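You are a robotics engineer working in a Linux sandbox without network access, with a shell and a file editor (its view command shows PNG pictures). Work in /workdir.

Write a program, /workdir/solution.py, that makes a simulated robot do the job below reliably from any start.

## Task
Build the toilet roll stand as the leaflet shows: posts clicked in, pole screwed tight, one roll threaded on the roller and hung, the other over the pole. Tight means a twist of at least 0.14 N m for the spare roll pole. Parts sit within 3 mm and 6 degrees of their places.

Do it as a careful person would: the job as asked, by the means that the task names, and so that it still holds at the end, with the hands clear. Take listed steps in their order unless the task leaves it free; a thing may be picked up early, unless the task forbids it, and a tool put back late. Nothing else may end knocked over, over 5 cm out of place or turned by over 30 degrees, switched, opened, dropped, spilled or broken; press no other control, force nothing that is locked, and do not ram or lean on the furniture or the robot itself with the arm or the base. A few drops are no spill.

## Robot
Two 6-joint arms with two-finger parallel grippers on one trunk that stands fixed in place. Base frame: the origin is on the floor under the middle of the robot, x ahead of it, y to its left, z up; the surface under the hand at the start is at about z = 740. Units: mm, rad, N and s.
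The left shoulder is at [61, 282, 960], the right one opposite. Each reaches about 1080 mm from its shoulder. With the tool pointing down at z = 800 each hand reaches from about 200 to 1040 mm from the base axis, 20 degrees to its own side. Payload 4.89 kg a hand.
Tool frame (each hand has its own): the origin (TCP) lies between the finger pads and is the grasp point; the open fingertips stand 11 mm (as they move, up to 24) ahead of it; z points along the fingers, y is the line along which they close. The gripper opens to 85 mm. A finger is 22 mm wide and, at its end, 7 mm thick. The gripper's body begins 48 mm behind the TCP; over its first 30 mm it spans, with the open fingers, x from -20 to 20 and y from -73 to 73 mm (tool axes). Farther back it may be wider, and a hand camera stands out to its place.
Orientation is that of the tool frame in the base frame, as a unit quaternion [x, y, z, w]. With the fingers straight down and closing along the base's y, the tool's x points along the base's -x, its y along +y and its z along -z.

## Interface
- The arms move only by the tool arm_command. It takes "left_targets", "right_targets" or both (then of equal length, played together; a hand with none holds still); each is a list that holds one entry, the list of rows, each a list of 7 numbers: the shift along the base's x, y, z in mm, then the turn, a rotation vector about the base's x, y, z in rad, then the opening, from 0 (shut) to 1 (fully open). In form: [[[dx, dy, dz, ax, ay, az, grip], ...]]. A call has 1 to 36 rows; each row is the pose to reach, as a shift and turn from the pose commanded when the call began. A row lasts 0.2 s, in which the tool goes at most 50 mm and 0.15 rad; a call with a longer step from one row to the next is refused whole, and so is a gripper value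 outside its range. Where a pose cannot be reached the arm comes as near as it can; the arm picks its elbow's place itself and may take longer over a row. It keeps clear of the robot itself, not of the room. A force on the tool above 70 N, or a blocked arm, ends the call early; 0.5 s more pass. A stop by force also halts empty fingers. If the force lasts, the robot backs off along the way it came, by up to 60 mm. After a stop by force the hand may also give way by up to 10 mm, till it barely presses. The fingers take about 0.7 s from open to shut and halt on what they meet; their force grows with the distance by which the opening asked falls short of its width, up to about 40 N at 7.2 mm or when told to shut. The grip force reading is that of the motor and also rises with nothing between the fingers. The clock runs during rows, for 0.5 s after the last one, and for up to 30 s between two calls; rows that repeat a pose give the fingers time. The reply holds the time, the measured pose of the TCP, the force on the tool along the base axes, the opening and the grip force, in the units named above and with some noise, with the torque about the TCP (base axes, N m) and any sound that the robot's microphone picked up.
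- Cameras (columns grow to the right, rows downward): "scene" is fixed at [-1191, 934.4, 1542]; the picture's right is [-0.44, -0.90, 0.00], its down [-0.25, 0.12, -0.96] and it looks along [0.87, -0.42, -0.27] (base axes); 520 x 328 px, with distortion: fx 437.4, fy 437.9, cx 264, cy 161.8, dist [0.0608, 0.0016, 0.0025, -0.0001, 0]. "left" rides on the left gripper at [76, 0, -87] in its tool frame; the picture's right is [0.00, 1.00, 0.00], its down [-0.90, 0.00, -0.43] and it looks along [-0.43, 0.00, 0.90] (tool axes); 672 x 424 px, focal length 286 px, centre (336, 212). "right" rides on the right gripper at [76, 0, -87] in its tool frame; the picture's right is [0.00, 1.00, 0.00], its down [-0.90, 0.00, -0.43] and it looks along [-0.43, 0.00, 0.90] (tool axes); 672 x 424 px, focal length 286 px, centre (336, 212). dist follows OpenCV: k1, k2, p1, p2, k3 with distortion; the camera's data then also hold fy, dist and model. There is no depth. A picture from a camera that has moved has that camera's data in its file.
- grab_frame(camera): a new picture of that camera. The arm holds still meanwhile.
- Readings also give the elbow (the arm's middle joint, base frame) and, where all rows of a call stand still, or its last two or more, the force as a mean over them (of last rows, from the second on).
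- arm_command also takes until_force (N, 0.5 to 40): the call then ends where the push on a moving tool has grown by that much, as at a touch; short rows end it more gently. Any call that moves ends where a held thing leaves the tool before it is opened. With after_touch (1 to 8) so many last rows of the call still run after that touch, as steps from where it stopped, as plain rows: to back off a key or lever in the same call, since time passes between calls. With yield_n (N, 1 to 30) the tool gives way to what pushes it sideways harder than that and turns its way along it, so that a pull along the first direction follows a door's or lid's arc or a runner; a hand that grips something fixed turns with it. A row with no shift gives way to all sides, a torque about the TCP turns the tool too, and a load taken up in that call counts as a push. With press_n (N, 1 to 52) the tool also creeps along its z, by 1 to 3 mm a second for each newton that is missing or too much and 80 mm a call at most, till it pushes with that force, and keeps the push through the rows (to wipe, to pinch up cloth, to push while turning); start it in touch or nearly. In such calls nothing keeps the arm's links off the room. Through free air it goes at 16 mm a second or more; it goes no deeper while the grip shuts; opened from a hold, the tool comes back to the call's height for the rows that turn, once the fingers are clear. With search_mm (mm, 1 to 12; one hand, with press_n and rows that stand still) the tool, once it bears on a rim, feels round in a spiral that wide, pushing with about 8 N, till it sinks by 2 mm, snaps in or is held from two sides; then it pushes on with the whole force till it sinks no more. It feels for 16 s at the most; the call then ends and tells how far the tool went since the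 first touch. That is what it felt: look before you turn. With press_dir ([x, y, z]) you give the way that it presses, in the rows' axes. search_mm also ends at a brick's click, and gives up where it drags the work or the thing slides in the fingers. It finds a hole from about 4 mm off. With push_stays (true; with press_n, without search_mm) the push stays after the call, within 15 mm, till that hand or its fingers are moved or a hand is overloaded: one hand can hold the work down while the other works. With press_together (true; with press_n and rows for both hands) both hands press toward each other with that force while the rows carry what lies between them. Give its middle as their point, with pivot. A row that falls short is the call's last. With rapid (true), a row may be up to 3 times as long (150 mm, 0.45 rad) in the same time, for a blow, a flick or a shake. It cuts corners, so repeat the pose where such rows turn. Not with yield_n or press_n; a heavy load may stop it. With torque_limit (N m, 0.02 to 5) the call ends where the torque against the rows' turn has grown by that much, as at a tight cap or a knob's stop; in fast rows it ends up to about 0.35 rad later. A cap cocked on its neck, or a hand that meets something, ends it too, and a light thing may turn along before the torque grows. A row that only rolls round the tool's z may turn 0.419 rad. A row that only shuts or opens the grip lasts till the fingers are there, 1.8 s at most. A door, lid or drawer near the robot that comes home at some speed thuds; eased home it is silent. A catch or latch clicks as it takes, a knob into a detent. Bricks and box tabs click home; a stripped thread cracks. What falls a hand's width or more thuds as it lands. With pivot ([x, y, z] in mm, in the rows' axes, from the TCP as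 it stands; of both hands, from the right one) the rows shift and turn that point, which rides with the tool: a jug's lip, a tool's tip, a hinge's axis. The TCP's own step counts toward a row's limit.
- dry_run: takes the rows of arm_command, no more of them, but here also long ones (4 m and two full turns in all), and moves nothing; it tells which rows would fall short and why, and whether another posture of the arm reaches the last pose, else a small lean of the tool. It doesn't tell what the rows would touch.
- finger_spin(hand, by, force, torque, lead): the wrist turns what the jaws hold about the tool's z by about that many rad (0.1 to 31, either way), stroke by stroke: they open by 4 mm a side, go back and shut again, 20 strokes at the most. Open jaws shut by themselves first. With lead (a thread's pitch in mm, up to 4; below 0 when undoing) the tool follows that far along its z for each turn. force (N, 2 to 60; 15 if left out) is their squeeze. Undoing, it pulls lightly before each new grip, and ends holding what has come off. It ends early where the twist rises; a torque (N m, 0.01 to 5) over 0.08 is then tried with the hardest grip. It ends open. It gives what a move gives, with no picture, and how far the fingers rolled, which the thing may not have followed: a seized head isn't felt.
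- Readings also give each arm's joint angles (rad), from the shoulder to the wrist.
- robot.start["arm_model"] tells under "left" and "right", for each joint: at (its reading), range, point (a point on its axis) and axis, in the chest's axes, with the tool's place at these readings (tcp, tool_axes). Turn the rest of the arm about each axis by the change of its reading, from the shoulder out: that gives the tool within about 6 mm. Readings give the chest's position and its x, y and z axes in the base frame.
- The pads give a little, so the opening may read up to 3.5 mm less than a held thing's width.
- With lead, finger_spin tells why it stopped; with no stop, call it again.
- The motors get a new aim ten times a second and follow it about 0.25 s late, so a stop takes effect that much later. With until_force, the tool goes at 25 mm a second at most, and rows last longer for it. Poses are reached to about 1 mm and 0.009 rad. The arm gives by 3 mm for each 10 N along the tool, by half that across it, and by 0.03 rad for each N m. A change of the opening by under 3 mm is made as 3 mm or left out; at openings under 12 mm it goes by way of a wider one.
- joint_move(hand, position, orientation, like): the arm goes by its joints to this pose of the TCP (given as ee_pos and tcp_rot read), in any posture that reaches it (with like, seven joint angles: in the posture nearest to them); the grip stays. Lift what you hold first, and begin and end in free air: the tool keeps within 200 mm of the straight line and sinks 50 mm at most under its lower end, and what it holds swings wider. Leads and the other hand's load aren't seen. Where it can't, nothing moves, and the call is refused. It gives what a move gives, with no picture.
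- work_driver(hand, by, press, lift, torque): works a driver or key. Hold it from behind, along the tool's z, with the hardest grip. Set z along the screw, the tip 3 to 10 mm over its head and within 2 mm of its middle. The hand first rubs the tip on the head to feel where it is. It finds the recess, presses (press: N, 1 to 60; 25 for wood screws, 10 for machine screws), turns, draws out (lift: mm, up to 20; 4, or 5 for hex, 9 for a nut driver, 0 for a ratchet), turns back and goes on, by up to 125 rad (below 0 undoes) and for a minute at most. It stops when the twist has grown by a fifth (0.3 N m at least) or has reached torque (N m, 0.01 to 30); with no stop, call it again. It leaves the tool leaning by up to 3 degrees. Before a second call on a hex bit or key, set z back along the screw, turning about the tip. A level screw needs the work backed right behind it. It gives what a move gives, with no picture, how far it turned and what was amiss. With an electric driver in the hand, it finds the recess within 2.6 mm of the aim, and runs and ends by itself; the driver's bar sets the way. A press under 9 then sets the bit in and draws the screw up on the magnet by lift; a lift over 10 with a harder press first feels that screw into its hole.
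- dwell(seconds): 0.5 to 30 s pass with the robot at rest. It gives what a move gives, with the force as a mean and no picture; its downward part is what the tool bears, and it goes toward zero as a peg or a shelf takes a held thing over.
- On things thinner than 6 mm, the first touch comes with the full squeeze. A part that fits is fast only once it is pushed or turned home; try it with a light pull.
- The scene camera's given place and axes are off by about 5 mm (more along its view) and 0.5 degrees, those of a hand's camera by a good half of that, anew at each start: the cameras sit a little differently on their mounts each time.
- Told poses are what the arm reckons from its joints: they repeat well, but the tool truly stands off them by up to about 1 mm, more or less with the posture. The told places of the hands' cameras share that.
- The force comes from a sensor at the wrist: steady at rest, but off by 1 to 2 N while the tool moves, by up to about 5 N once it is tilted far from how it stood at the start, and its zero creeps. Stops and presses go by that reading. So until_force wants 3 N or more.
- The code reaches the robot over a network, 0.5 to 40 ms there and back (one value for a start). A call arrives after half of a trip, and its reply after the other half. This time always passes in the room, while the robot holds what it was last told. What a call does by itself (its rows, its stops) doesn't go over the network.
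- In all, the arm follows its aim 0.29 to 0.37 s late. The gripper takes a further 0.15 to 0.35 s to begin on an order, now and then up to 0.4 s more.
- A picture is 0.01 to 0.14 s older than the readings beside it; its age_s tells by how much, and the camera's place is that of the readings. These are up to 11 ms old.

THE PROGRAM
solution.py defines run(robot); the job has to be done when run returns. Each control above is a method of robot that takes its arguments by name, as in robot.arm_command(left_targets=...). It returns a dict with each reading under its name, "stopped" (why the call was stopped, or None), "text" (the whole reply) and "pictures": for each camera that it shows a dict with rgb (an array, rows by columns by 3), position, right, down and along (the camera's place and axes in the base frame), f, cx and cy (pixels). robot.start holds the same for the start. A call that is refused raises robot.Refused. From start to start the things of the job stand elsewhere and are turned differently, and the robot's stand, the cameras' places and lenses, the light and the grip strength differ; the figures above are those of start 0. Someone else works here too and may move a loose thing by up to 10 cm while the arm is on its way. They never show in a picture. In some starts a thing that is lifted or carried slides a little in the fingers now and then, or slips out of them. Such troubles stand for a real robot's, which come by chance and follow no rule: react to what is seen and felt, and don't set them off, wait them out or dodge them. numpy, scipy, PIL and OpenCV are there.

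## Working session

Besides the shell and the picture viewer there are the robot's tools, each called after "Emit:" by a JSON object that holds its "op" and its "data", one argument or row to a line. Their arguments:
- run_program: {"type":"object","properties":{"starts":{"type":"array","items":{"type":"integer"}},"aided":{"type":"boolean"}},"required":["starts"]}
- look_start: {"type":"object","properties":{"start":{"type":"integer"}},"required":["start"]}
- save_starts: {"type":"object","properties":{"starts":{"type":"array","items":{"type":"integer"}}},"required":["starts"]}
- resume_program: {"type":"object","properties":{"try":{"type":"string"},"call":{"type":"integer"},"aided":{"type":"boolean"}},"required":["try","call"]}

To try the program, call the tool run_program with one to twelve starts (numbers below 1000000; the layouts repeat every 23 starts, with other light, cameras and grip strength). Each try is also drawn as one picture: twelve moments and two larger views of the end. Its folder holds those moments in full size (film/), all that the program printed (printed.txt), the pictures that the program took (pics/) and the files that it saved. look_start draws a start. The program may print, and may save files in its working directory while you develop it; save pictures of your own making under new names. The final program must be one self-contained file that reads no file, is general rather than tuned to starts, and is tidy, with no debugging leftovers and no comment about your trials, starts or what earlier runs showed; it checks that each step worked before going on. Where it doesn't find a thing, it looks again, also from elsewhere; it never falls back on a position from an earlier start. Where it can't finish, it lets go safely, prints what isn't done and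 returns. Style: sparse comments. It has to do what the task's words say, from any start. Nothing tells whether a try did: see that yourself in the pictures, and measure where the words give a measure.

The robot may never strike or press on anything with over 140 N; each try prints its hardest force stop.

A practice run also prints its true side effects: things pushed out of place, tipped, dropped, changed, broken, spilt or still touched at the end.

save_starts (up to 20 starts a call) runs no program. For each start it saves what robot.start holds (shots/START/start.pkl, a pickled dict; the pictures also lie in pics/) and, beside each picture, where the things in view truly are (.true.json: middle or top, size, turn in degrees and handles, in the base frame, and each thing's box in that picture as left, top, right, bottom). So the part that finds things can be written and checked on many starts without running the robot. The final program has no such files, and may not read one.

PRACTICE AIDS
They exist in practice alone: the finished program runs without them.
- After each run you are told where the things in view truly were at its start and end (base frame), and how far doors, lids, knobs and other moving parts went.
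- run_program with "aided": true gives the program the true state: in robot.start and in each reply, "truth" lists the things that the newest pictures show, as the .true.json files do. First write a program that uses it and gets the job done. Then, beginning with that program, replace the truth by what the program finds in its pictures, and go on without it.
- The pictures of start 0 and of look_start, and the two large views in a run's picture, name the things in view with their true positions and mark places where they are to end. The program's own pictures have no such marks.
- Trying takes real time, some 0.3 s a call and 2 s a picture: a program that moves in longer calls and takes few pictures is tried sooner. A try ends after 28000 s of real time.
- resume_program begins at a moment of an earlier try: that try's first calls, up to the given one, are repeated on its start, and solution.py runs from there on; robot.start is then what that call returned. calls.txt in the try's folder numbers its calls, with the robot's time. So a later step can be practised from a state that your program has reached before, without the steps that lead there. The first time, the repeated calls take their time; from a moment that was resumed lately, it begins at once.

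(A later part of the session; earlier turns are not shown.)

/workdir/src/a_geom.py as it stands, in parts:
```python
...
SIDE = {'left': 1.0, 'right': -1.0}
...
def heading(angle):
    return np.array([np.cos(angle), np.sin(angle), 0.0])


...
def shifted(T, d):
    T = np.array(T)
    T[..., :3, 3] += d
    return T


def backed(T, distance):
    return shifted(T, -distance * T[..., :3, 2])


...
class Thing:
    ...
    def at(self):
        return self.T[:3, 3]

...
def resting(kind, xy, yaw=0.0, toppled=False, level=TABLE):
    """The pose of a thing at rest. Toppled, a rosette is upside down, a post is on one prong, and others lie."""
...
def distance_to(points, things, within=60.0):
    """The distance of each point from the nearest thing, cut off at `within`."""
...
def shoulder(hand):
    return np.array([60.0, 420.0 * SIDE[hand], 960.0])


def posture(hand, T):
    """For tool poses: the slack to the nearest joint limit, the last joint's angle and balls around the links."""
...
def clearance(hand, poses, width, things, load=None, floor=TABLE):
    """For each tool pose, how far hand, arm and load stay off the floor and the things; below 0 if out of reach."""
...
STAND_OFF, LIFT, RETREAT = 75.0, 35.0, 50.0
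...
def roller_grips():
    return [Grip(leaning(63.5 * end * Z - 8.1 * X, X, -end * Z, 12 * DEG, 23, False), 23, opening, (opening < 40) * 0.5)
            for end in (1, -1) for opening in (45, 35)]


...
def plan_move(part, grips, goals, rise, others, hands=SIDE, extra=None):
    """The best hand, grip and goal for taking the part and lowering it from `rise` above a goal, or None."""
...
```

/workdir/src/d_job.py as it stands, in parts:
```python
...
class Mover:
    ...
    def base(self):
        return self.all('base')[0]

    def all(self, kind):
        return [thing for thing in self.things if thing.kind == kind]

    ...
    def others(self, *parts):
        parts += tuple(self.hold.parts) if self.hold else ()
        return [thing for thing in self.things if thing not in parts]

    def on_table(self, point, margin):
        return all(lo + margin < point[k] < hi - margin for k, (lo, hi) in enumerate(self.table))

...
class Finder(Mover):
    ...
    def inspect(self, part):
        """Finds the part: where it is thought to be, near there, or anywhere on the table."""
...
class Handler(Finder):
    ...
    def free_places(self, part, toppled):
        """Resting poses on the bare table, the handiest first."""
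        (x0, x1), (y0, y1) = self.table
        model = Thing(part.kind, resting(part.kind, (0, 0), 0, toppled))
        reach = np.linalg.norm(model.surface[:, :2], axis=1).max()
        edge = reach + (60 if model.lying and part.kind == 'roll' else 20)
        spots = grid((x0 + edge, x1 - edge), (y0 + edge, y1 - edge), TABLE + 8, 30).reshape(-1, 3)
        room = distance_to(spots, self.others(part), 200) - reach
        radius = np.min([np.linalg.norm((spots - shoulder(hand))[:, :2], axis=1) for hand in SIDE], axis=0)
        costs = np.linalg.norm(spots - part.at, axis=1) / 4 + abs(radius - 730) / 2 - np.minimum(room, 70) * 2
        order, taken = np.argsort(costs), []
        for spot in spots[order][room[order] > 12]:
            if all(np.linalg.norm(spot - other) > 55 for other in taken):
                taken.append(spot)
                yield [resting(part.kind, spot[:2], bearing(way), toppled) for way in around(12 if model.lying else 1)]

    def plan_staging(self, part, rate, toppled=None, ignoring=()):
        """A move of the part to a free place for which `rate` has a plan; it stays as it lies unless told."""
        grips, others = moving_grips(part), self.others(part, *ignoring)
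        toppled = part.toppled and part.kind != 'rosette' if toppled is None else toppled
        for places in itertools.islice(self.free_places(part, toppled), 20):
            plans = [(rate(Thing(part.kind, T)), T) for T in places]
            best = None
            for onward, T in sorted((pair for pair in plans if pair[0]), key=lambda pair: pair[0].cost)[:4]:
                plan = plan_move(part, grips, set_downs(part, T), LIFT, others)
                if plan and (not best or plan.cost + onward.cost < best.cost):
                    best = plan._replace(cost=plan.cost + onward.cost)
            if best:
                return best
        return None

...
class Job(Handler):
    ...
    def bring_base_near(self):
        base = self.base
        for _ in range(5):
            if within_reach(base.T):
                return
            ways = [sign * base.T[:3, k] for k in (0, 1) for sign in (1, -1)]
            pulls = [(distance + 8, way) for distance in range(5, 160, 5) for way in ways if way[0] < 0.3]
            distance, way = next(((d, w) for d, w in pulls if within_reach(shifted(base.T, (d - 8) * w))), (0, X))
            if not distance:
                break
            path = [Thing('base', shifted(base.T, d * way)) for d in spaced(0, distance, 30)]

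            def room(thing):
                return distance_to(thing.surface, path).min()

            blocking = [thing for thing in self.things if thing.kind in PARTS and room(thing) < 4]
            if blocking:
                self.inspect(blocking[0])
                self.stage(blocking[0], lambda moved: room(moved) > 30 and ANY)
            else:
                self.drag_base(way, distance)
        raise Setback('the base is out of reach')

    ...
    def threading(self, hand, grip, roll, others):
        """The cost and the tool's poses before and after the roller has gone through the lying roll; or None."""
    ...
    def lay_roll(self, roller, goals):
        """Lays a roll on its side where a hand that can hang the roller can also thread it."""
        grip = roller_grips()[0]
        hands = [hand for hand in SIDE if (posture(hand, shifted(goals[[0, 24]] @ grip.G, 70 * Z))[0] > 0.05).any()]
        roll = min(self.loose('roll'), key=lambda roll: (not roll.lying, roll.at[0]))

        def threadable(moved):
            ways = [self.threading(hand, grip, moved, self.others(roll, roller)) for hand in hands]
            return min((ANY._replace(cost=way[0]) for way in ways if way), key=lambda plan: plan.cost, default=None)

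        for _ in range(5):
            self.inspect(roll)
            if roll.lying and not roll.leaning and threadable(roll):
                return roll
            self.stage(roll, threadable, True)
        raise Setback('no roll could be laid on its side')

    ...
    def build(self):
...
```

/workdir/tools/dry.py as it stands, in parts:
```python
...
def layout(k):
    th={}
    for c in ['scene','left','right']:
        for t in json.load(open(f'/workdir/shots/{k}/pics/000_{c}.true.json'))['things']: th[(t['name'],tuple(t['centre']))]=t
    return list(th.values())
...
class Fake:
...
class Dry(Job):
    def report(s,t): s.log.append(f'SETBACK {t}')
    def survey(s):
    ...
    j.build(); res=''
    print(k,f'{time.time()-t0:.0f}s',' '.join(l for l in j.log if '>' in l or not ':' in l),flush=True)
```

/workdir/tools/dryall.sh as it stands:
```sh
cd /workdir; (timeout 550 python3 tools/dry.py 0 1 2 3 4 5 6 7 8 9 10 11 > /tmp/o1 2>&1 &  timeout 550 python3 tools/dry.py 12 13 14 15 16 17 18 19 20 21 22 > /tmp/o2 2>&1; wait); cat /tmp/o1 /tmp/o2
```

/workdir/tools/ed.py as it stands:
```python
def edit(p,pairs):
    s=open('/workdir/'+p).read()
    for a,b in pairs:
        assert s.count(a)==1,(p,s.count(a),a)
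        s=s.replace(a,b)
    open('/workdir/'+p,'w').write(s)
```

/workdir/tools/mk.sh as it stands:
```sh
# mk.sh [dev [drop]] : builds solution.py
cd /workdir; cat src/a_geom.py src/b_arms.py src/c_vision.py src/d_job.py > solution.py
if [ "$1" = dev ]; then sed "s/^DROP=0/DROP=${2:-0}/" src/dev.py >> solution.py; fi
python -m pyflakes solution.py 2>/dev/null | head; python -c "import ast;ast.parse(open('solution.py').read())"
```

```bash
cd /workdir && sed -n 335,602p src/a_geom.py
```

```text
# ---------------------------------------------------------------- the arm

def shoulder(hand):
    return np.array([60.0, 420.0 * SIDE[hand], 960.0])


def posture(hand, T):
    """For tool poses: the slack to the nearest joint limit, the last joint's angle and balls around the links."""
    side, z = SIDE[hand], T[:, :3, 2]
    wrist = T[:, :3, 3] - 242 * z - shoulder(hand)
    radius = np.maximum(np.hypot(wrist[:, 0], wrist[:, 1]), 140)
    swing = np.arctan2(wrist[:, 1], wrist[:, 0]) + side * np.arcsin(132.7 / radius)
    out = np.c_[np.cos(swing), np.sin(swing), 0 * swing]
    across = np.cross(Z, out)
    link = np.cross(z, across)
    spread, link = np.linalg.norm(link, axis=1), unit(link)
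    inner = wrist - 100 * link
    u, v = (inner * out).sum(1), inner[:, 2]
    bend = np.arccos(np.clip((u * u + v * v - 425 ** 2 - 392 ** 2) / (2 * 425 * 392), -1, 1))
    lift = np.arctan2(u, v) - np.arctan2(392 * np.sin(bend), 425 + 392 * np.cos(bend))
    pitch = lift + bend + np.arctan2(link[:, 2], (link * out).sum(1))
    spin = np.arctan2((T[:, :3, 1] * link).sum(1), -(T[:, :3, 0] * link).sum(1))
    slack = np.min([bend - 0.22, 2.6 - bend, 3.0 - abs(spin), spread - 0.3, 4.6 - pitch, pitch + 1.0,
                    1.0 - abs(swing), lift + 1.0], axis=0)
    forearm = u[:, None] * out + v[:, None] * Z
    elbow = 425 * (np.sin(lift)[:, None] * out + np.cos(lift)[:, None] * Z)
    balls = [wrist, inner, (inner + forearm) / 2] + [forearm + t * (elbow - forearm) for t in (0, 0.15, 0.3, 0.5)]
    return slack, spin, np.stack(balls, 1) + shoulder(hand)


LINK_RADIUS = 68.0


def fingertip(width):
    """How far the fingertips stand ahead of the TCP."""
    return np.sqrt(57.15 ** 2 - (width / 2 - 4.9) ** 2) - 32.04


def hand_balls(width):
    """Points and radii, in the tool frame, that cover the hand."""
    tip, pad, knuckle = fingertip(width), width / 2, 63 + width / 8.5
    half = [(x, pad + y, tip - back, 0) for x in (-11, 0, 11)
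            for back, thick in ((0, 7), (10, 14), (19, 14), (28, 14), (37, 16)) for y in (0, thick)]
    for x in (-12, 12):
        half += [(x, y, tip - 54, 8) for y in (pad + 10, pad + 24)]
        half += [(x, (pad + 16 + knuckle) / 2, tip / 2 - 55, 8), (x, knuckle - 8, -56, 9), (x, knuckle - 8, -74, 9)]
    half += [(0, 12, -68, 22), (0, 36, -68, 22), (-42, 14, -102, 24)]
    middle = [(0, 0, z, 47) for z in (-105, -135, -165, -195)] + [(76, 0, -94, 24), (55, 0, -110, 22)]
    balls = np.vstack([half, np.array(half) * [1, -1, 1, 1], middle])
    return balls[:, :3], balls[:, 3]


def clearance(hand, poses, width, things, load=None, floor=TABLE):
    """For each tool pose, how far hand, arm and load stay off the floor and the things; below 0 if out of reach."""
    slack, _, links = posture(hand, poses)
    points, radii = hand_balls(width)
    if load is not None:
        points, radii = np.vstack([points, load]), np.r_[radii, np.zeros(len(load))]
    points = np.concatenate([to_world(poses, points), links], axis=1)
    radii = np.r_[radii, np.full(links.shape[1], LINK_RADIUS)]
    room = np.minimum(distance_to(points, things, LINK_RADIUS + 40), points[..., 2] - floor) - radii
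    return np.where(slack > 0, room.min(axis=1), -100.0)


def route(hand, start, goal, width, things, load=None):
    """A free path as a list of (pose, winding), or None. It keeps a wide berth except close to its ends."""
    ends = np.array([start, goal])
    at_ends = clearance(hand, ends, width, things, load) - 1

    def link(A, B):
        for winding in swivel(A, B) + 2 * np.pi * np.array([0, 1, -1] if gap(A, B)[1] > 0.05 else [0]):
            leg = line(A, B, winding=winding)
            slack, spin, _ = posture(hand, np.concatenate([[A], leg]))
            if slack[1:].min() > 0 and abs(np.diff(spin)).max() < 1:
                away = np.linalg.norm(leg[:, None, :3, 3] - ends[:, :3, 3], axis=-1)
                wanted = np.minimum((at_ends + 0.12 * away).min(axis=1), 16)
                return winding if (clearance(hand, leg, width, things, load) >= wanted).all() else None
        return None

    def shortened(stops):
        legs, i = [], 0
        while i < len(stops) - 1:
            tried = ((j, link(stops[i], stops[j])) for j in range(len(stops) - 1, i, -1))
            i, winding = next((pair for pair in tried if pair[1] is not None), (0, None))
            if winding is None:
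                return None
            legs.append((stops[i], winding))
        return legs

    straight, front = line(start, goal), ends[:, 0, 3].min() - 30
    middle, across = straight[len(straight) // 2], unit(np.cross(Z, (goal - start)[:3, 3]))
    detours = itertools.product((780, 830, 870, 910, 950, 1000, 1060, 1130),
                                (0,) if load is None else (0, 70, -70, 140, -140, 220, -220))
    for height, aside in sorted(detours, key=lambda detour: 1.5 * detour[0] + abs(detour[1])):
        stops = [start, shifted(middle, aside * across), goal] if aside else [start, goal]
        if stops[1][0, 3] > front:
            legs = shortened([start] + [shifted(T, max(height - T[2, 3], 0) * Z) for T in stops] + [goal])
            if legs:
                return legs
    chance, trees = np.random.default_rng(1), ([[start]], [[goal]])
    for attempt in range(1500):
        side = attempt % 2
        branch = trees[side][int(len(trees[side]) * chance.random() ** 2)]
        tip = branch[-1]
        way = chance.normal(0, 60, 3) + 50 * Z + 40 * unit(shoulder(hand) - tip[:3, 3])
        node = shifted(turned(tip, chance.choice([0, 1]) * chance.normal(0, 0.7) * Z, tip[:3, 3]), way)
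        if (load is None or attempt > 700 or node[0, 3] > front) and link(tip, node) is not None:
            trees[side].append(branch + [node])
            for other in trees[1 - side][-3:] + trees[1 - side][:1]:
                if link(node, other[-1]) is not None:
                    legs = shortened((branch + [node] + other[::-1])[::1 - 2 * side])
                    if legs:
                        return legs
    return None


# ---------------------------------------------------------------- grips

STAND_OFF, LIFT, RETREAT = 75.0, 35.0, 50.0

# G: the tool in the part's frame once shut. twist: how far shutting turns the part about the vertical.
Grip = namedtuple('Grip', 'G width opening cost twist', defaults=(0.0,))
Plan = namedtuple('Plan', 'hand grip goal cost')


def leaning(corner, up, toward, tilt, width, camera_ahead):
    """The tool pose whose fingers lean `toward`, tilted from -up, with their lowest corner at `corner`."""
    z = toward * np.sin(tilt) - up * np.cos(tilt)
    ahead = toward * np.cos(tilt) + up * np.sin(tilt)
    return pose(corner + 11 * ahead - fingertip(width) * z, frame(z, ahead if camera_ahead else -ahead))


def lead(tilt, depth):
    """How far the middle of the pads' sunk part lies ahead of their lowest corner."""
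    return min(11.0, depth / np.tan(2 * tilt + 1e-6))


def around(count):
    return [heading(a) for a in np.arange(count) * 2 * np.pi / count]


def rosette_grips(upturned=False):
    if upturned:
        return [Grip(leaning(13 * Z + 5 * way, -Z, way, tilt * DEG, 54, True), 54, 72, abs(tilt - 62) / 5)
                for tilt in (60, 62, 64) for way in around(24)]
    return [Grip(leaning(1.8 * Z - lead(tilt, 3) * way, Z, way, tilt, 54, ahead), 54, opening,
                 tilt + 0.3 * ahead + (opening < 70) * 0.5)
            for tilt in np.array([0, 25, 38, 50]) * DEG for way in around(24) for ahead in (False, True)
            for opening in (76, 65)]


def post_grips(toppled=False):
    up = Y if toppled else X
    return [Grip(leaning(Z - 7.5 * up, up, -Z, tilt * DEG, 16, True), 16, opening, cost + (opening < 30) * 0.5)
            for tilt, cost in ((45, 0), (38, 0.3), (53, 0.4)) for opening in (38, 27)]


def roller_grips():
    return [Grip(leaning(63.5 * end * Z - 8.1 * X, X, -end * Z, 12 * DEG, 23, False), 23, opening, (opening < 40) * 0.5)
            for end in (1, -1) for opening in (45, 35)]


def pole_grips(pole):
    if pole.axis[2] < 0.7:
        return [Grip(leaning(96 * Z - 7.5 * X, X, -Z, tilt * DEG, 24, True), 24, 46, cost)
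                for tilt, cost in ((45, 0), (55, 0.3))]
    return ([Grip(leaning(123 * Z - 11 * way, Z, way, 0, 27, False), 27, 50, 0) for way in around(24)]
            + [Grip(leaning(84 * Z - 3 * way, Z, way, tilt, 24, False), 24, 50, tilt + 1)
               for tilt in np.array([32, 45]) * DEG for way in around(24)])


def roll_grips(leans=((0, 22), (22, 20), (36, 17), (48, 13))):
    """One finger in the core and one outside; leans holds each tilt with the depth that fits it."""
    grips = []
    for tilt, depth in leans:
        slope = np.tan(tilt * DEG + 1e-6)
        behind, before = depth * slope, min(22 * np.cos(tilt * DEG), depth / slope)
        inner = np.sqrt(CORE ** 2 - ((behind + before) / 2) ** 2)
        width = ROLL_RADIUS - inner - 2.6
        for up, side, sense, ahead in itertools.product((Z, -Z), around(24), (1, -1), (False, True)):
            way = sense * np.cross(Z, side)
            corner = (ROLL_HALF - depth) * up + (inner + ROLL_RADIUS) / 2 * side - (before - behind) / 2 * way
            G = leaning(corner, up, way, tilt * DEG, width, ahead)
            grips.append(Grip(G, width, width + 15, tilt * DEG + 0.3 * ahead + 2 * (tilt > 40)))
    return grips


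def rod_grips(rod):
    """Grips for merely moving a lying post, pole or roller; askew ones turn it as they shut."""
    width, station = {'post': (16, -2), 'pole': (24, 70), 'roller': (23, 0)}[rod.kind]
    point = (rod.at + station * rod.axis) * [1, 1, 0] + (TABLE + 3.3) * Z
    point[2] = max(point[2], (rod.at + station * rod.axis)[2] - 8.5)
    grips = []
    for tilt, twist, sense, ahead in itertools.product(np.array([0, 25, 40, 52]) * DEG, (0, 15, -15, 30, -30, 42, -42),
                                                       (1, -1), (False, True)):
        way = sense * heading(bearing(rod.axis) + twist * DEG)
        tool = leaning(point - lead(tilt, 8) * way, Z, way, tilt, width, ahead)
        G = np.linalg.inv(turned(rod.T, twist * DEG * Z, tool_grip_point(tool, width))) @ tool
        for extra, cost in ((22, 0), (12, 0.5)):
            grips.append(Grip(G, width, width + extra + 0.7 * abs(twist), tilt + abs(twist) / 15 + cost, twist * DEG))
    return grips


def moving_grips(part):
    if part.kind == 'rosette':
        return rosette_grips(part.toppled)
    if part.kind == 'roll':
        return roll_grips()
    return rod_grips(part) if part.lying else pole_grips(part)


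def set_downs(part, T):
    """The poses to let a part go in so that it ends at T. An upturned rosette is stood on its edge to fall flat."""
    if part.kind == 'rosette' and part.toppled:
        tipped = [turned(T, 63 * DEG * np.cross(Z, way), T[:3, 3] + 27 * way) for way in around(24)]
        return np.vstack([alike('rosette', T) for T in tipped])
    return alike(part.kind, T)


def tool_grip_point(tool, width):
    return tool[:3, 3] + (fingertip(width) - 9) * tool[:3, 2]


def grip_pose(T, grip):
    tool = T @ grip.G
    return turned(tool, grip.twist * Z, tool_grip_point(tool, grip.width)) if grip.twist else tool


def strain(slack):
    return np.where(slack > 0.05, 4 * np.maximum(0.5 - slack, 0), np.inf)


def plan_move(part, grips, goals, rise, others, hands=SIDE, extra=None):
    """The best hand, grip and goal for taking the part and lowering it from `rise` above a goal, or None."""
    picks = np.array([grip_pose(part.T, grip) for grip in grips])
    options = []
    for hand in hands:
        slack = np.min([posture(hand, T)[0] for T in (picks, backed(picks, STAND_OFF), shifted(picks, LIFT * Z))], 0)
        costs = strain(slack) + [grip.cost for grip in grips]
        for i in np.flatnonzero(np.isfinite(costs) & (abs(picks[:, 2, 1]) < 0.12) & (picks[:, 2, 2] < -0.3)):
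            places = goals @ grips[i].G
            level = np.flatnonzero((abs(places[:, 2, 1]) < 0.12) & (places[:, 2, 2] < -0.3))
            places = places[level]
            slack = np.minimum(posture(hand, places)[0], posture(hand, shifted(places, rise * Z))[0])
            options += [(costs[i] + cost, hand, i, k) for k, cost in zip(level, strain(slack)) if np.isfinite(cost)]
    options.sort()
    pick_room, best = {}, None
    for cost, hand, i, k in options:
        if best and cost >= best.cost:
            break
        grip, place = grips[i], goals[k] @ grips[i].G
        if (hand, i) not in pick_room:
            way_in = np.array([backed(picks[i], d) for d in (0, 20, 45, STAND_OFF)] + [shifted(picks[i], LIFT * Z)])
            snug = clearance(hand, way_in[:2], grip.opening, [part]).min() < 0.8
            if grip.twist:
                snug |= distance_to(to_world(picks[i] @ np.linalg.inv(grip.G), part.skin), others).min() < 0
            way_in = shifted(way_in, 2.5 * Z)
            pick_room[hand, i] = -1 if snug else clearance(hand, way_in, grip.opening, others, floor=0).min()
        room = pick_room[hand, i]
        if room > 3:
            way_out = np.array([shifted(place, d * Z) for d in (6, rise)] + [backed(place, d) for d in (20, RETREAT)])
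            if clearance(hand, way_out, grip.width + 14, []).min() > 1:
                room = min(room, clearance(hand, way_out, grip.width + 14, others, floor=0).min() + 3)
                cost += max(0, 14 - room) / 8
                if room > 3 and (not best or cost < best.cost) and (not extra or extra(hand, grip)):
                    best = Plan(hand, grip, goals[k], cost)
    return best
```

```bash
cd /workdir && cat > /tmp/d2.py <<'E'
import sys
sys.argv=['x']
src=open('/workdir/tools/dry.py').read().split("if __name__")[0]
exec(src)
class Stop(Exception): pass
class D(Dry):
    def lay_roll(s,roller,goals):
        roll=super().lay_roll(roller,goals)
        print('roll',roll.at,roll.axis,'roller',roller.at,roller.axis,'base',s.base.at,s.base.T[:3,0], s.table)
        grip=roller_grips()[0]
        for hand in SIDE:
            print(hand,posture(hand,shifted(goals[[0,24]]@grip.G,70*Z))[0],posture(hand,goals[[0,24]]@grip.G)[0])
            for g in roller_grips():
                t=s.threading(hand,g,roll,s.others(roll,roller)); print('  thr',None if t is None else t[0])
            for k in (0,24):
                place=goals[k]@grip.G
                way_out = np.array([shifted(place, d * Z) for d in (6, 70)] + [backed(place, d) for d in (20, RETREAT)])
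                print('  out',k,clearance(hand, way_out, grip.width + 14, s.others(roller), floor=0))
            print(plan_move(roller,roller_grips(),goals,70,s.others(roller),[hand]) is not None)
        print([(t.kind,t.at) for t in s.things])
        raise Stop
k=2
r=Fake(k); j=D(r); j.lay=layout(k); j.log=[]
try: j.build()
except Stop: pass
E
timeout 200 python3 /tmp/d2.py
```

```text
roll [704.6 174.6 794.5] [-0. -1.  0.] roller [ 779.  -580.   751.5] [-0.7 -0.7  0. ] base [ 790. -150.  760.] [ 0. -1.  0.] ((np.float64(570.0), np.float64(1200.0)), (np.float64(-800.0), np.float64(500.0)))
left [-0.2  0.6] [-0.2  0.7]
  thr 0.0
  thr 0.0
  thr 0.0
  thr 0.0
  out 0 [-100. -100. -100. -100.]
  out 24 [ 9.4 40.  20.6 40. ]
False
right [0.7 0.3] [0.7 0.5]
  thr None
  thr None
  thr None
  thr None
  out 0 [ 9.4 40.  20.6 40. ]
  out 24 [ 9.4 40.  20.6 40. ]
True
[('base', array([ 790., -150.,  760.])), ('rosette', array([790., -12., 760.])), ('rosette', array([ 790., -148.,  760.])), ('roller', array([ 779. , -580. ,  751.5])), ('roll', array([704.6, 174.6, 794.5])), ('roll', array([ 901., -421.,  791.])), ('post', array([790., -12., 813.])), ('post', array([ 790., -148.,  813.])), ('pole', array([ 790., -250.,  760.])), ('rack', array([880., 170., 740.])), ('rest', array([ 655., -430.,  740.])), ('leaflet', array([1070., -150.,  745.]))]
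```

```bash
cd /workdir && cp -r src src_bak9 && python - <<'E'
import sys; sys.path.insert(0,'tools')
from ed import edit
edit('src/d_job.py',[
("""            if all(np.linalg.norm(spot - other) > 55 for other in taken):
""","""            if all(np.linalg.norm(spot - other) > (55 if len(taken) < 20 else 110) for other in taken):
"""),
("for places in itertools.islice(self.free_places(part, toppled), 20):","for places in self.free_places(part, toppled):"),
('"""Resting poses on the bare table, the handiest first."""','"""Resting poses on the bare table: the handiest first, then a sparse choice of the others."""'),
])
E
time timeout 300 python3 tools/dry.py 2
cat > tools/fuzz.py <<'E'
"""Dry runs with loose things shifted at random (the mover), to find planning dead ends."""
import sys,signal,traceback
src=open('/workdir/tools/dry.py').read().split("if __name__")[0]
exec(src)
class Late(BaseException): pass
def h(*a): raise Late()
signal.signal(signal.SIGALRM,h)
class F(Dry):
    def audit(s): pass
    def survey(s):
        super().survey()
        rng=np.random.default_rng(s.seed)
        loose=[t for t in s.things if t.kind in('rosette','post','roller','roll')]
        for i in rng.permutation(len(loose))[:s.count]:
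            t=loose[i]
            for _ in range(40):
                d=rng.uniform(30,100)*heading(rng.uniform(0,7))
                T=resting(t.kind,(t.at+d)[:2],t.yaw+rng.normal(0,0.3),t.kind in('post','roller'))
                n=Thing(t.kind,T)
                if s.on_table(n.at,70) and distance_to(n.surface,s.others(t)).min()>8 and min(np.linalg.norm(n.at-shoulder(hh)) for hh in SIDE)<1040:
                    s.log.append(f'[{t.kind}>{n.at[:2].round()}]'); t.T=T; break
    def report(s,t):
        s.log.append(f'SETBACK {t}'); raise Late()
for seed in range(int(sys.argv[1]),int(sys.argv[2])):
    k=seed%23; t0=time.time(); r=Fake(k); j=F(r); j.lay=layout(k); j.log=[]; j.seed=seed; j.count=int(sys.argv[3]) if len(sys.argv)>3 else 3
    signal.alarm(200); res='ok'
    try: j.build()
    except Late: res='FAIL '+'|'.join(f.name for f in traceback.extract_tb(sys.exc_info()[2])[1:9])
    except Exception: res='ERROR '+traceback.format_exc()
    signal.alarm(0)
    print(seed,k,f'{time.time()-t0:.0f}s',res,' '.join(l for l in j.log if ('>' in l or not ':' in l or 'SETBACK' in l) and 'HIGH' not in l) if res!='ok' or time.time()-t0>40 else '',flush=True)
E
```

```text
The stand is built.
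2 19s post:l0/3(2.2)>[732. 172.] HIGH-post[ 790. -167. 1060.] roll:l36/54(1.0)>[705. 175.] roller:r25/25(2.1)>[666. 376.] HIGH-roll[ 887. -388. 1060.] HIGH-roll[ 815. -275. 1060.]
real	0m19.603s
user	0m19.318s
sys	0m0.374s
```

```bash
cd /workdir && export OMP_NUM_THREADS=1 && bash tools/dryall.sh > /tmp/dry.txt; grep -c "is built" /tmp/dry.txt; grep -E "SETBACK|Error|Not done|NUDGEFAIL" /tmp/dry.txt; grep -oE "^[0-9]+ [0-9]+s" /tmp/dry.txt | tr '\n' ','; grep -E "CLOSE|FINGERS" /tmp/dry.txt | awk '{print $1,$2,$3,$4}' | sort | uniq -c
```

```text
23
0 11s,1 11s,2 18s,3 12s,4 11s,5 11s,6 15s,7 11s,8 12s,9 11s,10 12s,11 13s,12 11s,13 10s,14 11s,15 11s,16 12s,17 14s,18 11s,19 11s,20 12s,21 26s,22 12s,     12 CLOSE ['nudge', 'nudge'] post
      8 CLOSE ['nudge', 'nudge'] roller
      3 CLOSE ['put_down', 'let_go'] post
     13 CLOSE ['set_spare', 'let_go'] roll
```

```bash
cd /workdir && sed -i "s/ if res!='ok' or time.time()-t0>40 else ''//" tools/fuzz.py && export OMP_NUM_THREADS=1 && (python3 tools/fuzz.py 0 46 > /tmp/f1 2>&1 & python3 tools/fuzz.py 46 92 > /tmp/f2 2>&1; wait); cat /tmp/f1 /tmp/f2 | grep -c " ok "
```

```text
92
```

```bash
cd /workdir && cat /tmp/f1 /tmp/f2 | sed -E 's/\[(rosette|post|roller|roll)>\[[^]]*\]\] //g' | awk '{t=$3; sub("s","",t); if (t+0>18 || /roller:/) print}' | cut -c1-260
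```

```text
2 2 17s ok post:l0/3(2.2)>[732. 172.] roll:l36/54(1.0)>[705. 175.] roller:r25/25(1.9)>[666. 376.]
10 10 8s ok post:l0/3(1.6)>[732. 272.] roll:r36/54(2.6)>[ 765. -565.] roller:r25/25tw-15(1.8)>[ 906. -274.]
21 21 21s ok roller:r25/25(0.4)>[ 666. -704.] DRAG 53 [-0.9  0.3  0. ] pole:l32/32(1.6)>[694.  44.] post:l25/22(1.5)>[732. 172.] roll:r36/54(0.8)>[ 855. -605.]
25 2 17s ok post:l0/3(2.2)>[732. 172.] roll:l36/54(1.0)>[705. 175.] roller:r25/25(1.7)>[666. 376.]
44 21 23s ok roller:l40/40tw15(1.9)>[786. 406.] DRAG 53 [-0.9  0.3  0. ] pole:l32/32(1.6)>[694.  44.] post:l25/22(1.5)>[732. 172.] roll:r22/68(3.5)>[ 765. -665.] roller:l0/0(1.6)>[726. 346.]
48 2 15s ok post:l0/3(2.2)>[732. 172.] roll:l36/54(1.0)>[705. 175.] roller:r25/25(2.3)>[666. 376.]
67 21 21s ok roller:r0/0(0.0)>[ 786. -434.] DRAG 53 [-0.9  0.3  0. ] pole:l32/32(1.6)>[754. 254.] post:l25/22(2.4)>[672.  52.] roll:r36/54(1.2)>[ 765. -635.]
68 22 9s ok post:l0/3(0.2)>[732. 352.] post:l0/3(1.8)>[732. 352.] roll:r36/54(0.9)>[ 795. -425.] roller:r0/0(0.9)>[ 786. -254.]
71 2 16s ok post:r0/3(2.1)>[732. 142.] roll:l36/54(1.0)>[705. 175.] roller:r25/25(1.7)>[666. 376.]
72 3 9s ok roll:r36/54(0.9)>[ 795. -485.] roller:r25/25(1.1)>[ 816. -284.]
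90 21 24s ok roller:l40/40tw15(2.1)>[786. 406.] DRAG 53 [-0.9  0.3  0. ] pole:l32/32(1.6)>[694.  44.] post:l25/22(1.5)>[732. 172.] roll:r22/68(3.5)>[ 765. -665.] roller:l0/0(1.6)>[726. 346.]
91 22 9s ok post:l0/3(0.2)>[732. 352.] post:l25/22(1.5)>[732. 352.] roll:r36/54(0.9)>[ 825. -275.] roller:r0/0(0.9)>[ 786. -494.]
```

```bash
cd /workdir && python - <<'E'
import sys; sys.path.insert(0,'tools')
from ed import edit
edit('src/d_job.py',[
("""        hands = [hand for hand in SIDE if (posture(hand, shifted(goals[[0, 24]] @ grip.G, 70 * Z))[0] > 0.05).any()]
        roll = min(""","""        able = [hand for hand in SIDE if (posture(hand, shifted(goals[[0, 24]] @ grip.G, 70 * Z))[0] > 0.05).any()]
        hands = [hand for hand in able if np.linalg.norm(roller.at - shoulder(hand)) < 1000]
        roll = min("""),
("""        for _ in range(5):
            self.inspect(roll)
            if roll.lying and not""","""        if roll.lying or not (hands and self.plan_staging(roll, threadable, True)):
            hands = able
        for _ in range(5):
            self.inspect(roll)
            if roll.lying and not"""),
])
E
cp /tmp/dry.txt /tmp/dry_old.txt; export OMP_NUM_THREADS=1 && bash tools/dryall.sh > /tmp/dry.txt; grep -c "is built" /tmp/dry.txt; diff <(sed -E 's/^([0-9]+) [0-9]+s/\1/' /tmp/dry_old.txt) <(sed -E 's/^([0-9]+) [0-9]+s/\1/' /tmp/dry.txt)
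```

```text
23
9c9
< 2 post:l0/3(2.2)>[732. 172.] HIGH-post[ 790. -167. 1060.] roll:l36/54(1.0)>[705. 175.] roller:r25/25(2.1)>[666. 376.] HIGH-roll[ 887. -388. 1060.] HIGH-roll[ 815. -275. 1060.]
---
> 2 post:l0/3(2.2)>[732. 172.] HIGH-post[ 790. -167. 1060.] roll:l36/54(0.8)>[705. 175.] HIGH-roll[ 887. -388. 1060.] HIGH-roll[ 815. -275. 1060.]
75c75
<    CLOSE ['put_down', 'let_go'] post 6>5.1>11 roll:r36/54(0.9)>[755. 185.] HIGH-roll[ 826. -291. 1060.] HIGH-roll[ 696.  150. 1060.] HIGH-roll[ 869. -477. 1060.] HIGH-roll[ 721.  -66. 1060.]
---
>    CLOSE ['put_down', 'let_go'] post 6>5.1>11 roll:r36/54(1.0)>[755. 185.] HIGH-roll[ 826. -291. 1060.] HIGH-roll[ 696.  150. 1060.] HIGH-roll[ 869. -477. 1060.] HIGH-roll[ 721.  -66. 1060.]
```

```bash
cd /workdir && export OMP_NUM_THREADS=1 && (timeout 570 python3 tools/fuzz.py 100 146 5 > /tmp/f1 2>&1 & timeout 570 python3 tools/fuzz.py 146 192 5 > /tmp/f2 2>&1; wait); cat /tmp/f1 /tmp/f2 | grep -c " ok "; cat /tmp/f1 /tmp/f2 | grep -v " ok " | cut -c1-600;  cat /tmp/f1 /tmp/f2 | awk '{t=$3; sub("s","",t); if (t+0>30) print}' | cut -c1-400; bash tools/mk.sh; awk 'length>120' solution.py; grep -nE "truth|open\(|pickle|DROP|start [0-9]" solution.py; md5sum solution.py; wc solution.py
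```

```text
92
The stand is built.
The stand is built.
The stand is built.
The stand is built.
The stand is built.
The stand is built.
The stand is built.
The stand is built.
The stand is built.
The stand is built.
The stand is built.
The stand is built.
The stand is built.
The stand is built.
The stand is built.
The stand is built.
The stand is built.
The stand is built.
The stand is built.
The stand is built.
The stand is built.
The stand is built.
The stand is built.
The stand is built.
The stand is built.
The stand is built.
The stand is built.
The stand is built.
The stand is built.
The stand is built.
The stand is built.
The stand is built.
The stand is built.
The stand is built.
The stand is built.
The stand is built.
The stand is built.
The stand is built.
The stand is built.
The stand is built.
The stand is built.
The stand is built.
The stand is built.
The stand is built.
The stand is built.
The stand is built.
The stand is built.
The stand is built.
The stand is built.
The stand is built.
The stand is built.
The stand is built.
The stand is built.
The stand is built.
The stand is built.
The stand is built.
The stand is built.
The stand is built.
The stand is built.
The stand is built.
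The stand is built.
The stand is built.
The stand is built.
The stand is built.
The stand is built.
The stand is built.
The stand is built.
The stand is built.
The stand is built.
The stand is built.
The stand is built.
The stand is built.
The stand is built.
The stand is built.
The stand is built.
The stand is built.
The stand is built.
The stand is built.
The stand is built.
The stand is built.
The stand is built.
The stand is built.
The stand is built.
The stand is built.
The stand is built.
The stand is built.
The stand is built.
The stand is built.
The stand is built.
The stand is built.
The stand is built.
The stand is built.
e244cecfffc8e96a43509099f520ff13  solution.py
 1967 12027 97129 solution.py
```

Emit:
{"op": "run_program", "data": {
  "starts": [300,301,302,303,304,305,306,307,308,309,310,311]
}}

```text
start 300: the program ran to its end; ended at 1205 s after 542 calls; force stops 0; side effects: none; picture: runs/048_start300/film.png
truly, at the start (base frame, mm): stand base middle [787.0, -6.0, 759.0], turned -88.0 degrees; post rosette middle [999.0, 240.0, 748.0], turned -139.0 degrees; post rosette middle [940.0, 76.0, 748.0], turned -96.0 degrees; stand roller middle [658.0, -130.0, 751.0], turned 83.0 degrees; fresh toilet roll middle [793.0, -278.0, 791.0], turned 114.0 degrees; fresh toilet roll middle [949.0, -448.0, 791.0], turned 158.0 degrees; cradle post middle [752.0, 240.0, 751.0], turned 27.0 degrees; cradle post middle [625.0, 193.0, 751.0], turned -134.0 degrees; spare roll pole middle [880.0, 260.0, 837.0], turned -90.0 degrees
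truly, at the end (base frame, mm): stand base middle [787.0, -6.0, 759.0], turned -88.0 degrees; post rosette middle [782.0, 132.0, 768.0], turned 78.0 degrees; post rosette middle [788.0, -3.0, 768.0], turned 176.0 degrees; stand roller middle [785.0, 62.0, 850.0], turned -88.0 degrees; fresh toilet roll middle [786.0, 64.0, 841.0], turned 2.0 degrees; fresh toilet roll middle [791.0, -107.0, 811.0], turned 76.0 degrees; cradle post middle [782.0, 132.0, 813.0], turned 92.0 degrees; cradle post middle [787.0, -4.0, 813.0], turned 92.0 degrees; spare roll pole middle [791.0, -106.0, 837.0], turned -175.0 degrees
Trying again: the rosette slipped out of the fingers.
Trying again: the rosette slipped out of the fingers.
Trying again: the post slipped out of the fingers.
The stand is built.

start 301: the program ran to its end; ended at 1118 s after 485 calls; force stops 0; side effects: none; picture: runs/048_start301/film.png
truly, at the start (base frame, mm): stand base middle [790.0, -150.0, 759.0], turned -90.0 degrees; post rosette middle [940.0, -23.0, 748.0], turned -102.0 degrees; post rosette middle [1019.0, 44.0, 748.0], turned 82.0 degrees; stand roller middle [779.0, -580.0, 751.0], turned -132.0 degrees; fresh toilet roll middle [628.0, -132.0, 791.0], turned -40.0 degrees; fresh toilet roll middle [901.0, -421.0, 791.0], turned 113.0 degrees; cradle post middle [643.0, 125.0, 751.0], turned 133.0 degrees; cradle post middle [771.0, 156.0, 751.0], turned -10.0 degrees; spare roll pole middle [880.0, 110.0, 837.0], turned -90.0 degrees
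truly, at the end (base frame, mm): stand base middle [790.0, -150.0, 759.0], turned -90.0 degrees; post rosette middle [791.0, -148.0, 768.0], turned 168.0 degrees; post rosette middle [791.0, -13.0, 768.0], turned 20.0 degrees; stand roller middle [790.0, -81.0, 850.0], turned -90.0 degrees; fresh toilet roll middle [788.0, -80.0, 841.0], turned -180.0 degrees; fresh toilet roll middle [790.0, -251.0, 811.0], turned 30.0 degrees; cradle post middle [790.0, -148.0, 813.0], turned 93.0 degrees; cradle post middle [790.0, -12.0, 813.0], turned 93.0 degrees; spare roll pole middle [790.0, -250.0, 837.0], turned -158.0 degrees
Trying again: the rosette slipped out of the fingers.
The stand is built.

start 302: the program ran to its end; ended at 961 s after 437 calls; force stops 0; side effects: none; picture: runs/048_start302/film.png
truly, at the start (base frame, mm): stand base middle [806.0, 27.0, 759.0], turned 141.0 degrees; post rosette middle [831.0, 464.0, 748.0], turned -129.0 degrees; post rosette middle [980.0, 256.0, 748.0], turned 57.0 degrees; stand roller middle [707.0, -281.0, 756.0], turned -30.0 degrees; fresh toilet roll middle [865.0, -252.0, 791.0], turned -12.0 degrees; fresh toilet roll middle [957.0, -444.0, 791.0], turned 128.0 degrees; cradle post middle [791.0, 282.0, 751.0], turned -80.0 degrees; cradle post middle [626.0, 315.0, 751.0], turned 160.0 degrees; spare roll pole middle [880.0, 260.0, 837.0], turned -90.0 degrees
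truly, at the end (base frame, mm): stand base middle [806.0, 27.0, 759.0], turned 141.0 degrees; post rosette middle [913.0, -60.0, 768.0], turned 175.0 degrees; post rosette middle [807.0, 26.0, 768.0], turned 18.0 degrees; stand roller middle [860.0, -16.0, 850.0], turned -39.0 degrees; fresh toilet roll middle [861.0, -16.0, 841.0], turned -129.0 degrees; fresh toilet roll middle [729.0, 91.0, 811.0], turned -88.0 degrees; cradle post middle [912.0, -60.0, 813.0], turned 141.0 degrees; cradle post middle [807.0, 26.0, 813.0], turned 143.0 degrees; spare roll pole middle [729.0, 91.0, 837.0], turned 127.0 degrees
The stand is built.

start 303: the program ran to its end; ended at 1059 s after 488 calls; force stops 0; side effects: none; picture: runs/048_start303/film.png
truly, at the start (base frame, mm): stand base middle [790.0, 0.0, 759.0], turned -90.0 degrees; post rosette middle [646.0, 208.0, 748.0], turned 73.0 degrees; post rosette middle [751.0, 375.0, 748.0], turned -115.0 degrees; stand roller middle [645.0, -97.0, 751.0], turned 116.0 degrees; fresh toilet roll middle [795.0, -277.0, 791.0], turned -85.0 degrees; fresh toilet roll middle [954.0, -124.0, 791.0], turned 4.0 degrees; cradle post middle [756.0, 280.0, 751.0], turned -26.0 degrees; cradle post middle [947.0, 58.0, 751.0], turned 60.0 degrees; spare roll pole middle [880.0, 260.0, 837.0], turned -90.0 degrees
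truly, at the end (base frame, mm): stand base middle [789.0, 0.0, 759.0], turned -90.0 degrees; post rosette middle [790.0, 2.0, 768.0], turned -17.0 degrees; post rosette middle [791.0, 138.0, 768.0], turned 155.0 degrees; stand roller middle [789.0, 70.0, 850.0], turned -90.0 degrees; fresh toilet roll middle [790.0, 71.0, 841.0], turned 0.0 degrees; fresh toilet roll middle [788.0, -100.0, 811.0], turned -58.0 degrees; cradle post middle [789.0, 2.0, 813.0], turned 89.0 degrees; cradle post middle [790.0, 138.0, 813.0], turned 90.0 degrees; spare roll pole middle [789.0, -100.0, 837.0], turned -177.0 degrees
Trying again: the fingers missed the roll.
The stand is built.

start 304: the program ran to its end; ended at 1260 s after 557 calls; force stops 1, the hardest at 70 N; side effects: none; picture: runs/048_start304/film.png
truly, at the start (base frame, mm): stand base middle [797.0, -8.0, 759.0], turned 164.0 degrees; post rosette middle [761.0, 303.0, 748.0], turned 178.0 degrees; post rosette middle [967.0, 235.0, 748.0], turned 91.0 degrees; stand roller middle [609.0, -266.0, 751.0], turned 98.0 degrees; fresh toilet roll middle [812.0, -248.0, 791.0], turned 81.0 degrees; fresh toilet roll middle [914.0, -404.0, 791.0], turned -33.0 degrees; cradle post middle [745.0, 190.0, 751.0], turned -90.0 degrees; cradle post middle [1054.0, 309.0, 751.0], turned 91.0 degrees; spare roll pole middle [880.0, 260.0, 837.0], turned -90.0 degrees
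truly, at the end (base frame, mm): stand base middle [797.0, -8.0, 759.0], turned 164.0 degrees; post rosette middle [930.0, -47.0, 768.0], turned 101.0 degrees; post rosette middle [799.0, -9.0, 768.0], turned -105.0 degrees; stand roller middle [863.0, -27.0, 850.0], turned 164.0 degrees; fresh toilet roll middle [865.0, -28.0, 841.0], turned -106.0 degrees; fresh toilet roll middle [701.0, 20.0, 811.0], turned -159.0 degrees; cradle post middle [930.0, -47.0, 813.0], turned 164.0 degrees; cradle post middle [799.0, -9.0, 813.0], turned 163.0 degrees; spare roll pole middle [701.0, 20.0, 837.0], turned 121.0 degrees
Trying again: the rosette slipped out of the fingers.
Trying again: the rosette slipped out of the fingers.
Trying again: the roll slipped out of the fingers.
Trying again: the left arm was stopped in row 2 (left hand): the force on the tool passed its limit at 70 N (the readings are from after the stop); the commanded pose is now the measured one.
The stand is built.

start 305: the program ran to its end; ended at 1201 s after 545 calls; force stops 0; side effects: none; picture: runs/048_start305/film.png
truly, at the start (base frame, mm): stand base middle [928.0, -107.0, 759.0], turned -96.0 degrees; post rosette middle [725.0, 230.0, 748.0], turned -119.0 degrees; post rosette middle [951.0, 298.0, 748.0], turned -103.0 degrees; stand roller middle [602.0, -407.0, 751.0], turned -77.0 degrees; fresh toilet roll middle [721.0, -169.0, 791.0], turned -105.0 degrees; fresh toilet roll middle [848.0, -443.0, 791.0], turned -125.0 degrees; cradle post middle [740.0, 99.0, 751.0], turned -152.0 degrees; cradle post middle [772.0, -22.0, 751.0], turned -134.0 degrees; spare roll pole middle [880.0, 160.0, 837.0], turned -90.0 degrees
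truly, at the end (base frame, mm): stand base middle [894.0, -105.0, 759.0], turned -96.0 degrees; post rosette middle [909.0, 32.0, 768.0], turned -180.0 degrees; post rosette middle [895.0, -103.0, 768.0], turned -169.0 degrees; stand roller middle [901.0, -36.0, 850.0], turned 84.0 degrees; fresh toilet roll middle [902.0, -36.0, 841.0], turned 174.0 degrees; fresh toilet roll middle [884.0, -205.0, 811.0], turned 65.0 degrees; cradle post middle [909.0, 32.0, 813.0], turned -96.0 degrees; cradle post middle [895.0, -103.0, 813.0], turned -97.0 degrees; spare roll pole middle [884.0, -205.0, 837.0], turned -156.0 degrees
Trying again: the fingers missed the rosette.
Trying again: the post slipped out of the fingers.
Trying again: the roller slipped out of the fingers.
The stand is built.

start 306: the program ran to its end; ended at 1066 s after 480 calls; force stops 0; side effects: none; picture: runs/048_start306/film.png
truly, at the start (base frame, mm): stand base middle [788.0, -62.0, 759.0], turned 0.0 degrees; post rosette middle [615.0, 69.0, 748.0], turned 137.0 degrees; post rosette middle [782.0, 327.0, 748.0], turned 99.0 degrees; stand roller middle [681.0, -189.0, 751.0], turned 4.0 degrees; fresh toilet roll middle [754.0, -368.0, 791.0], turned 90.0 degrees; fresh toilet roll middle [889.0, -274.0, 791.0], turned -96.0 degrees; cradle post middle [705.0, 224.0, 751.0], turned -57.0 degrees; cradle post middle [1067.0, 284.0, 751.0], turned -92.0 degrees; spare roll pole middle [880.0, 160.0, 837.0], turned -90.0 degrees
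truly, at the end (base frame, mm): stand base middle [760.0, -62.0, 759.0], turned 0.0 degrees; post rosette middle [758.0, -63.0, 768.0], turned 137.0 degrees; post rosette middle [622.0, -62.0, 768.0], turned 98.0 degrees; stand roller middle [690.0, -62.0, 850.0], turned 0.0 degrees; fresh toilet roll middle [690.0, -63.0, 841.0], turned 89.0 degrees; fresh toilet roll middle [860.0, -63.0, 811.0], turned -45.0 degrees; cradle post middle [758.0, -62.0, 813.0], turned -178.0 degrees; cradle post middle [622.0, -62.0, 813.0], turned 180.0 degrees; spare roll pole middle [860.0, -63.0, 837.0], turned -114.0 degrees
Trying again: the pole slipped out of the fingers.
The stand is built.

start 307: the program ran to its end; ended at 927 s after 426 calls; force stops 0; side effects: none; picture: runs/048_start307/film.png
truly, at the start (base frame, mm): stand base middle [754.0, -16.0, 759.0], turned -90.0 degrees; post rosette middle [903.0, -16.0, 748.0], turned 108.0 degrees; post rosette middle [713.0, 309.0, 748.0], turned 95.0 degrees; stand roller middle [810.0, -318.0, 751.0], turned 154.0 degrees; fresh toilet roll middle [955.0, -177.0, 791.0], turned 162.0 degrees; fresh toilet roll middle [838.0, -463.0, 791.0], turned 147.0 degrees; cradle post middle [723.0, 418.0, 751.0], turned -166.0 degrees; cradle post middle [958.0, 306.0, 751.0], turned -176.0 degrees; spare roll pole middle [880.0, 260.0, 837.0], turned -90.0 degrees
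truly, at the end (base frame, mm): stand base middle [754.0, -16.0, 759.0], turned -90.0 degrees; post rosette middle [755.0, -14.0, 768.0], turned 18.0 degrees; post rosette middle [754.0, 121.0, 768.0], turned 8.0 degrees; stand roller middle [754.0, 54.0, 850.0], turned -90.0 degrees; fresh toilet roll middle [754.0, -117.0, 811.0], turned 102.0 degrees; fresh toilet roll middle [754.0, 53.0, 841.0], turned 0.0 degrees; cradle post middle [754.0, 122.0, 813.0], turned -89.0 degrees; cradle post middle [754.0, -14.0, 813.0], turned -90.0 degrees; spare roll pole middle [754.0, -116.0, 837.0], turned -177.0 degrees
The stand is built.

start 308: the program ran to its end; ended at 940 s after 391 calls; force stops 0; side effects: none; picture: runs/048_start308/film.png
truly, at the start (base frame, mm): stand base middle [783.0, -187.0, 759.0], turned -87.0 degrees; post rosette middle [968.0, 5.0, 748.0], turned -30.0 degrees; post rosette middle [655.0, 183.0, 748.0], turned 91.0 degrees; stand roller middle [741.0, -535.0, 751.0], turned 71.0 degrees; fresh toilet roll middle [945.0, -236.0, 791.0], turned -76.0 degrees; fresh toilet roll middle [876.0, -524.0, 791.0], turned 156.0 degrees; cradle post middle [854.0, 234.0, 751.0], turned -110.0 degrees; cradle post middle [631.0, -24.0, 751.0], turned 54.0 degrees; spare roll pole middle [880.0, 60.0, 837.0], turned -90.0 degrees
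truly, at the end (base frame, mm): stand base middle [783.0, -187.0, 759.0], turned -87.0 degrees; post rosette middle [777.0, -49.0, 768.0], turned -118.0 degrees; post rosette middle [783.0, -185.0, 768.0], turned 19.0 degrees; stand roller middle [780.0, -117.0, 850.0], turned -87.0 degrees; fresh toilet roll middle [789.0, -288.0, 811.0], turned -133.0 degrees; fresh toilet roll middle [780.0, -117.0, 841.0], turned 73.0 degrees; cradle post middle [777.0, -49.0, 813.0], turned 93.0 degrees; cradle post middle [783.0, -185.0, 813.0], turned 93.0 degrees; spare roll pole middle [788.0, -287.0, 837.0], turned -175.0 degrees
The stand is built.

start 309: the program ran to its end; ended at 965 s after 418 calls; force stops 0; side effects: none; picture: runs/048_start309/film.png
truly, at the start (base frame, mm): stand base middle [740.0, -40.0, 759.0], turned 70.0 degrees; post rosette middle [759.0, 465.0, 748.0], turned 36.0 degrees; post rosette middle [713.0, 205.0, 748.0], turned -54.0 degrees; stand roller middle [957.0, -264.0, 751.0], turned -85.0 degrees; fresh toilet roll middle [718.0, -489.0, 791.0], turned 167.0 degrees; fresh toilet roll middle [881.0, -448.0, 791.0], turned 58.0 degrees; cradle post middle [956.0, -46.0, 751.0], turned -119.0 degrees; cradle post middle [634.0, 259.0, 751.0], turned 81.0 degrees; spare roll pole middle [880.0, 210.0, 837.0], turned -90.0 degrees
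truly, at the end (base frame, mm): stand base middle [740.0, -40.0, 759.0], turned 70.0 degrees; post rosette middle [693.0, -169.0, 768.0], turned 107.0 degrees; post rosette middle [739.0, -41.0, 768.0], turned 91.0 degrees; stand roller middle [715.0, -107.0, 850.0], turned -110.0 degrees; fresh toilet roll middle [716.0, -105.0, 841.0], turned -21.0 degrees; fresh toilet roll middle [774.0, 54.0, 811.0], turned 156.0 degrees; cradle post middle [692.0, -169.0, 813.0], turned -111.0 degrees; cradle post middle [739.0, -42.0, 813.0], turned 70.0 degrees; spare roll pole middle [774.0, 54.0, 837.0], turned -18.0 degrees
The stand is built.

start 310: the program ran to its end; ended at 1049 s after 463 calls; force stops 0; side effects: none; picture: runs/048_start310/film.png
truly, at the start (base frame, mm): stand base middle [675.0, -95.0, 759.0], turned -98.0 degrees; post rosette middle [768.0, 219.0, 748.0], turned 180.0 degrees; post rosette middle [632.0, 155.0, 748.0], turned 51.0 degrees; stand roller middle [749.0, -625.0, 751.0], turned 69.0 degrees; fresh toilet roll middle [774.0, -394.0, 791.0], turned -70.0 degrees; fresh toilet roll middle [882.0, -207.0, 791.0], turned -67.0 degrees; cradle post middle [816.0, 11.0, 751.0], turned 84.0 degrees; cradle post middle [925.0, 52.0, 751.0], turned 18.0 degrees; spare roll pole middle [880.0, 110.0, 837.0], turned -90.0 degrees
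truly, at the end (base frame, mm): stand base middle [675.0, -95.0, 759.0], turned -98.0 degrees; post rosette middle [676.0, -93.0, 768.0], turned 81.0 degrees; post rosette middle [695.0, 42.0, 768.0], turned -47.0 degrees; stand roller middle [684.0, -26.0, 850.0], turned 82.0 degrees; fresh toilet roll middle [684.0, -25.0, 841.0], turned 172.0 degrees; fresh toilet roll middle [662.0, -194.0, 811.0], turned -165.0 degrees; cradle post middle [694.0, 42.0, 813.0], turned -97.0 degrees; cradle post middle [675.0, -93.0, 813.0], turned -98.0 degrees; spare roll pole middle [662.0, -194.0, 837.0], turned 175.0 degrees
The stand is built.

start 311: the program ran to its end; ended at 983 s after 438 calls; force stops 0; side effects: none; picture: runs/048_start311/film.png
truly, at the start (base frame, mm): stand base middle [834.0, -138.0, 759.0], turned -8.0 degrees; post rosette middle [640.0, 239.0, 748.0], turned -50.0 degrees; post rosette middle [850.0, 143.0, 748.0], turned 180.0 degrees; stand roller middle [615.0, -328.0, 751.0], turned 123.0 degrees; fresh toilet roll middle [760.0, -330.0, 791.0], turned -114.0 degrees; fresh toilet roll middle [938.0, -374.0, 791.0], turned -147.0 degrees; cradle post middle [748.0, 298.0, 751.0], turned 173.0 degrees; cradle post middle [709.0, 38.0, 751.0], turned -48.0 degrees; spare roll pole middle [880.0, 260.0, 837.0], turned -90.0 degrees
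truly, at the end (base frame, mm): stand base middle [790.0, -133.0, 759.0], turned -9.0 degrees; post rosette middle [654.0, -112.0, 768.0], turned -58.0 degrees; post rosette middle [788.0, -133.0, 768.0], turned 81.0 degrees; stand roller middle [721.0, -123.0, 850.0], turned 171.0 degrees; fresh toilet roll middle [720.0, -124.0, 841.0], turned -99.0 degrees; fresh toilet roll middle [890.0, -147.0, 811.0], turned -108.0 degrees; cradle post middle [653.0, -112.0, 813.0], turned 171.0 degrees; cradle post middle [788.0, -132.0, 813.0], turned 172.0 degrees; spare roll pole middle [889.0, -148.0, 837.0], turned -142.0 degrees
Trying again: the fingers missed the roll.
The stand is built.
```

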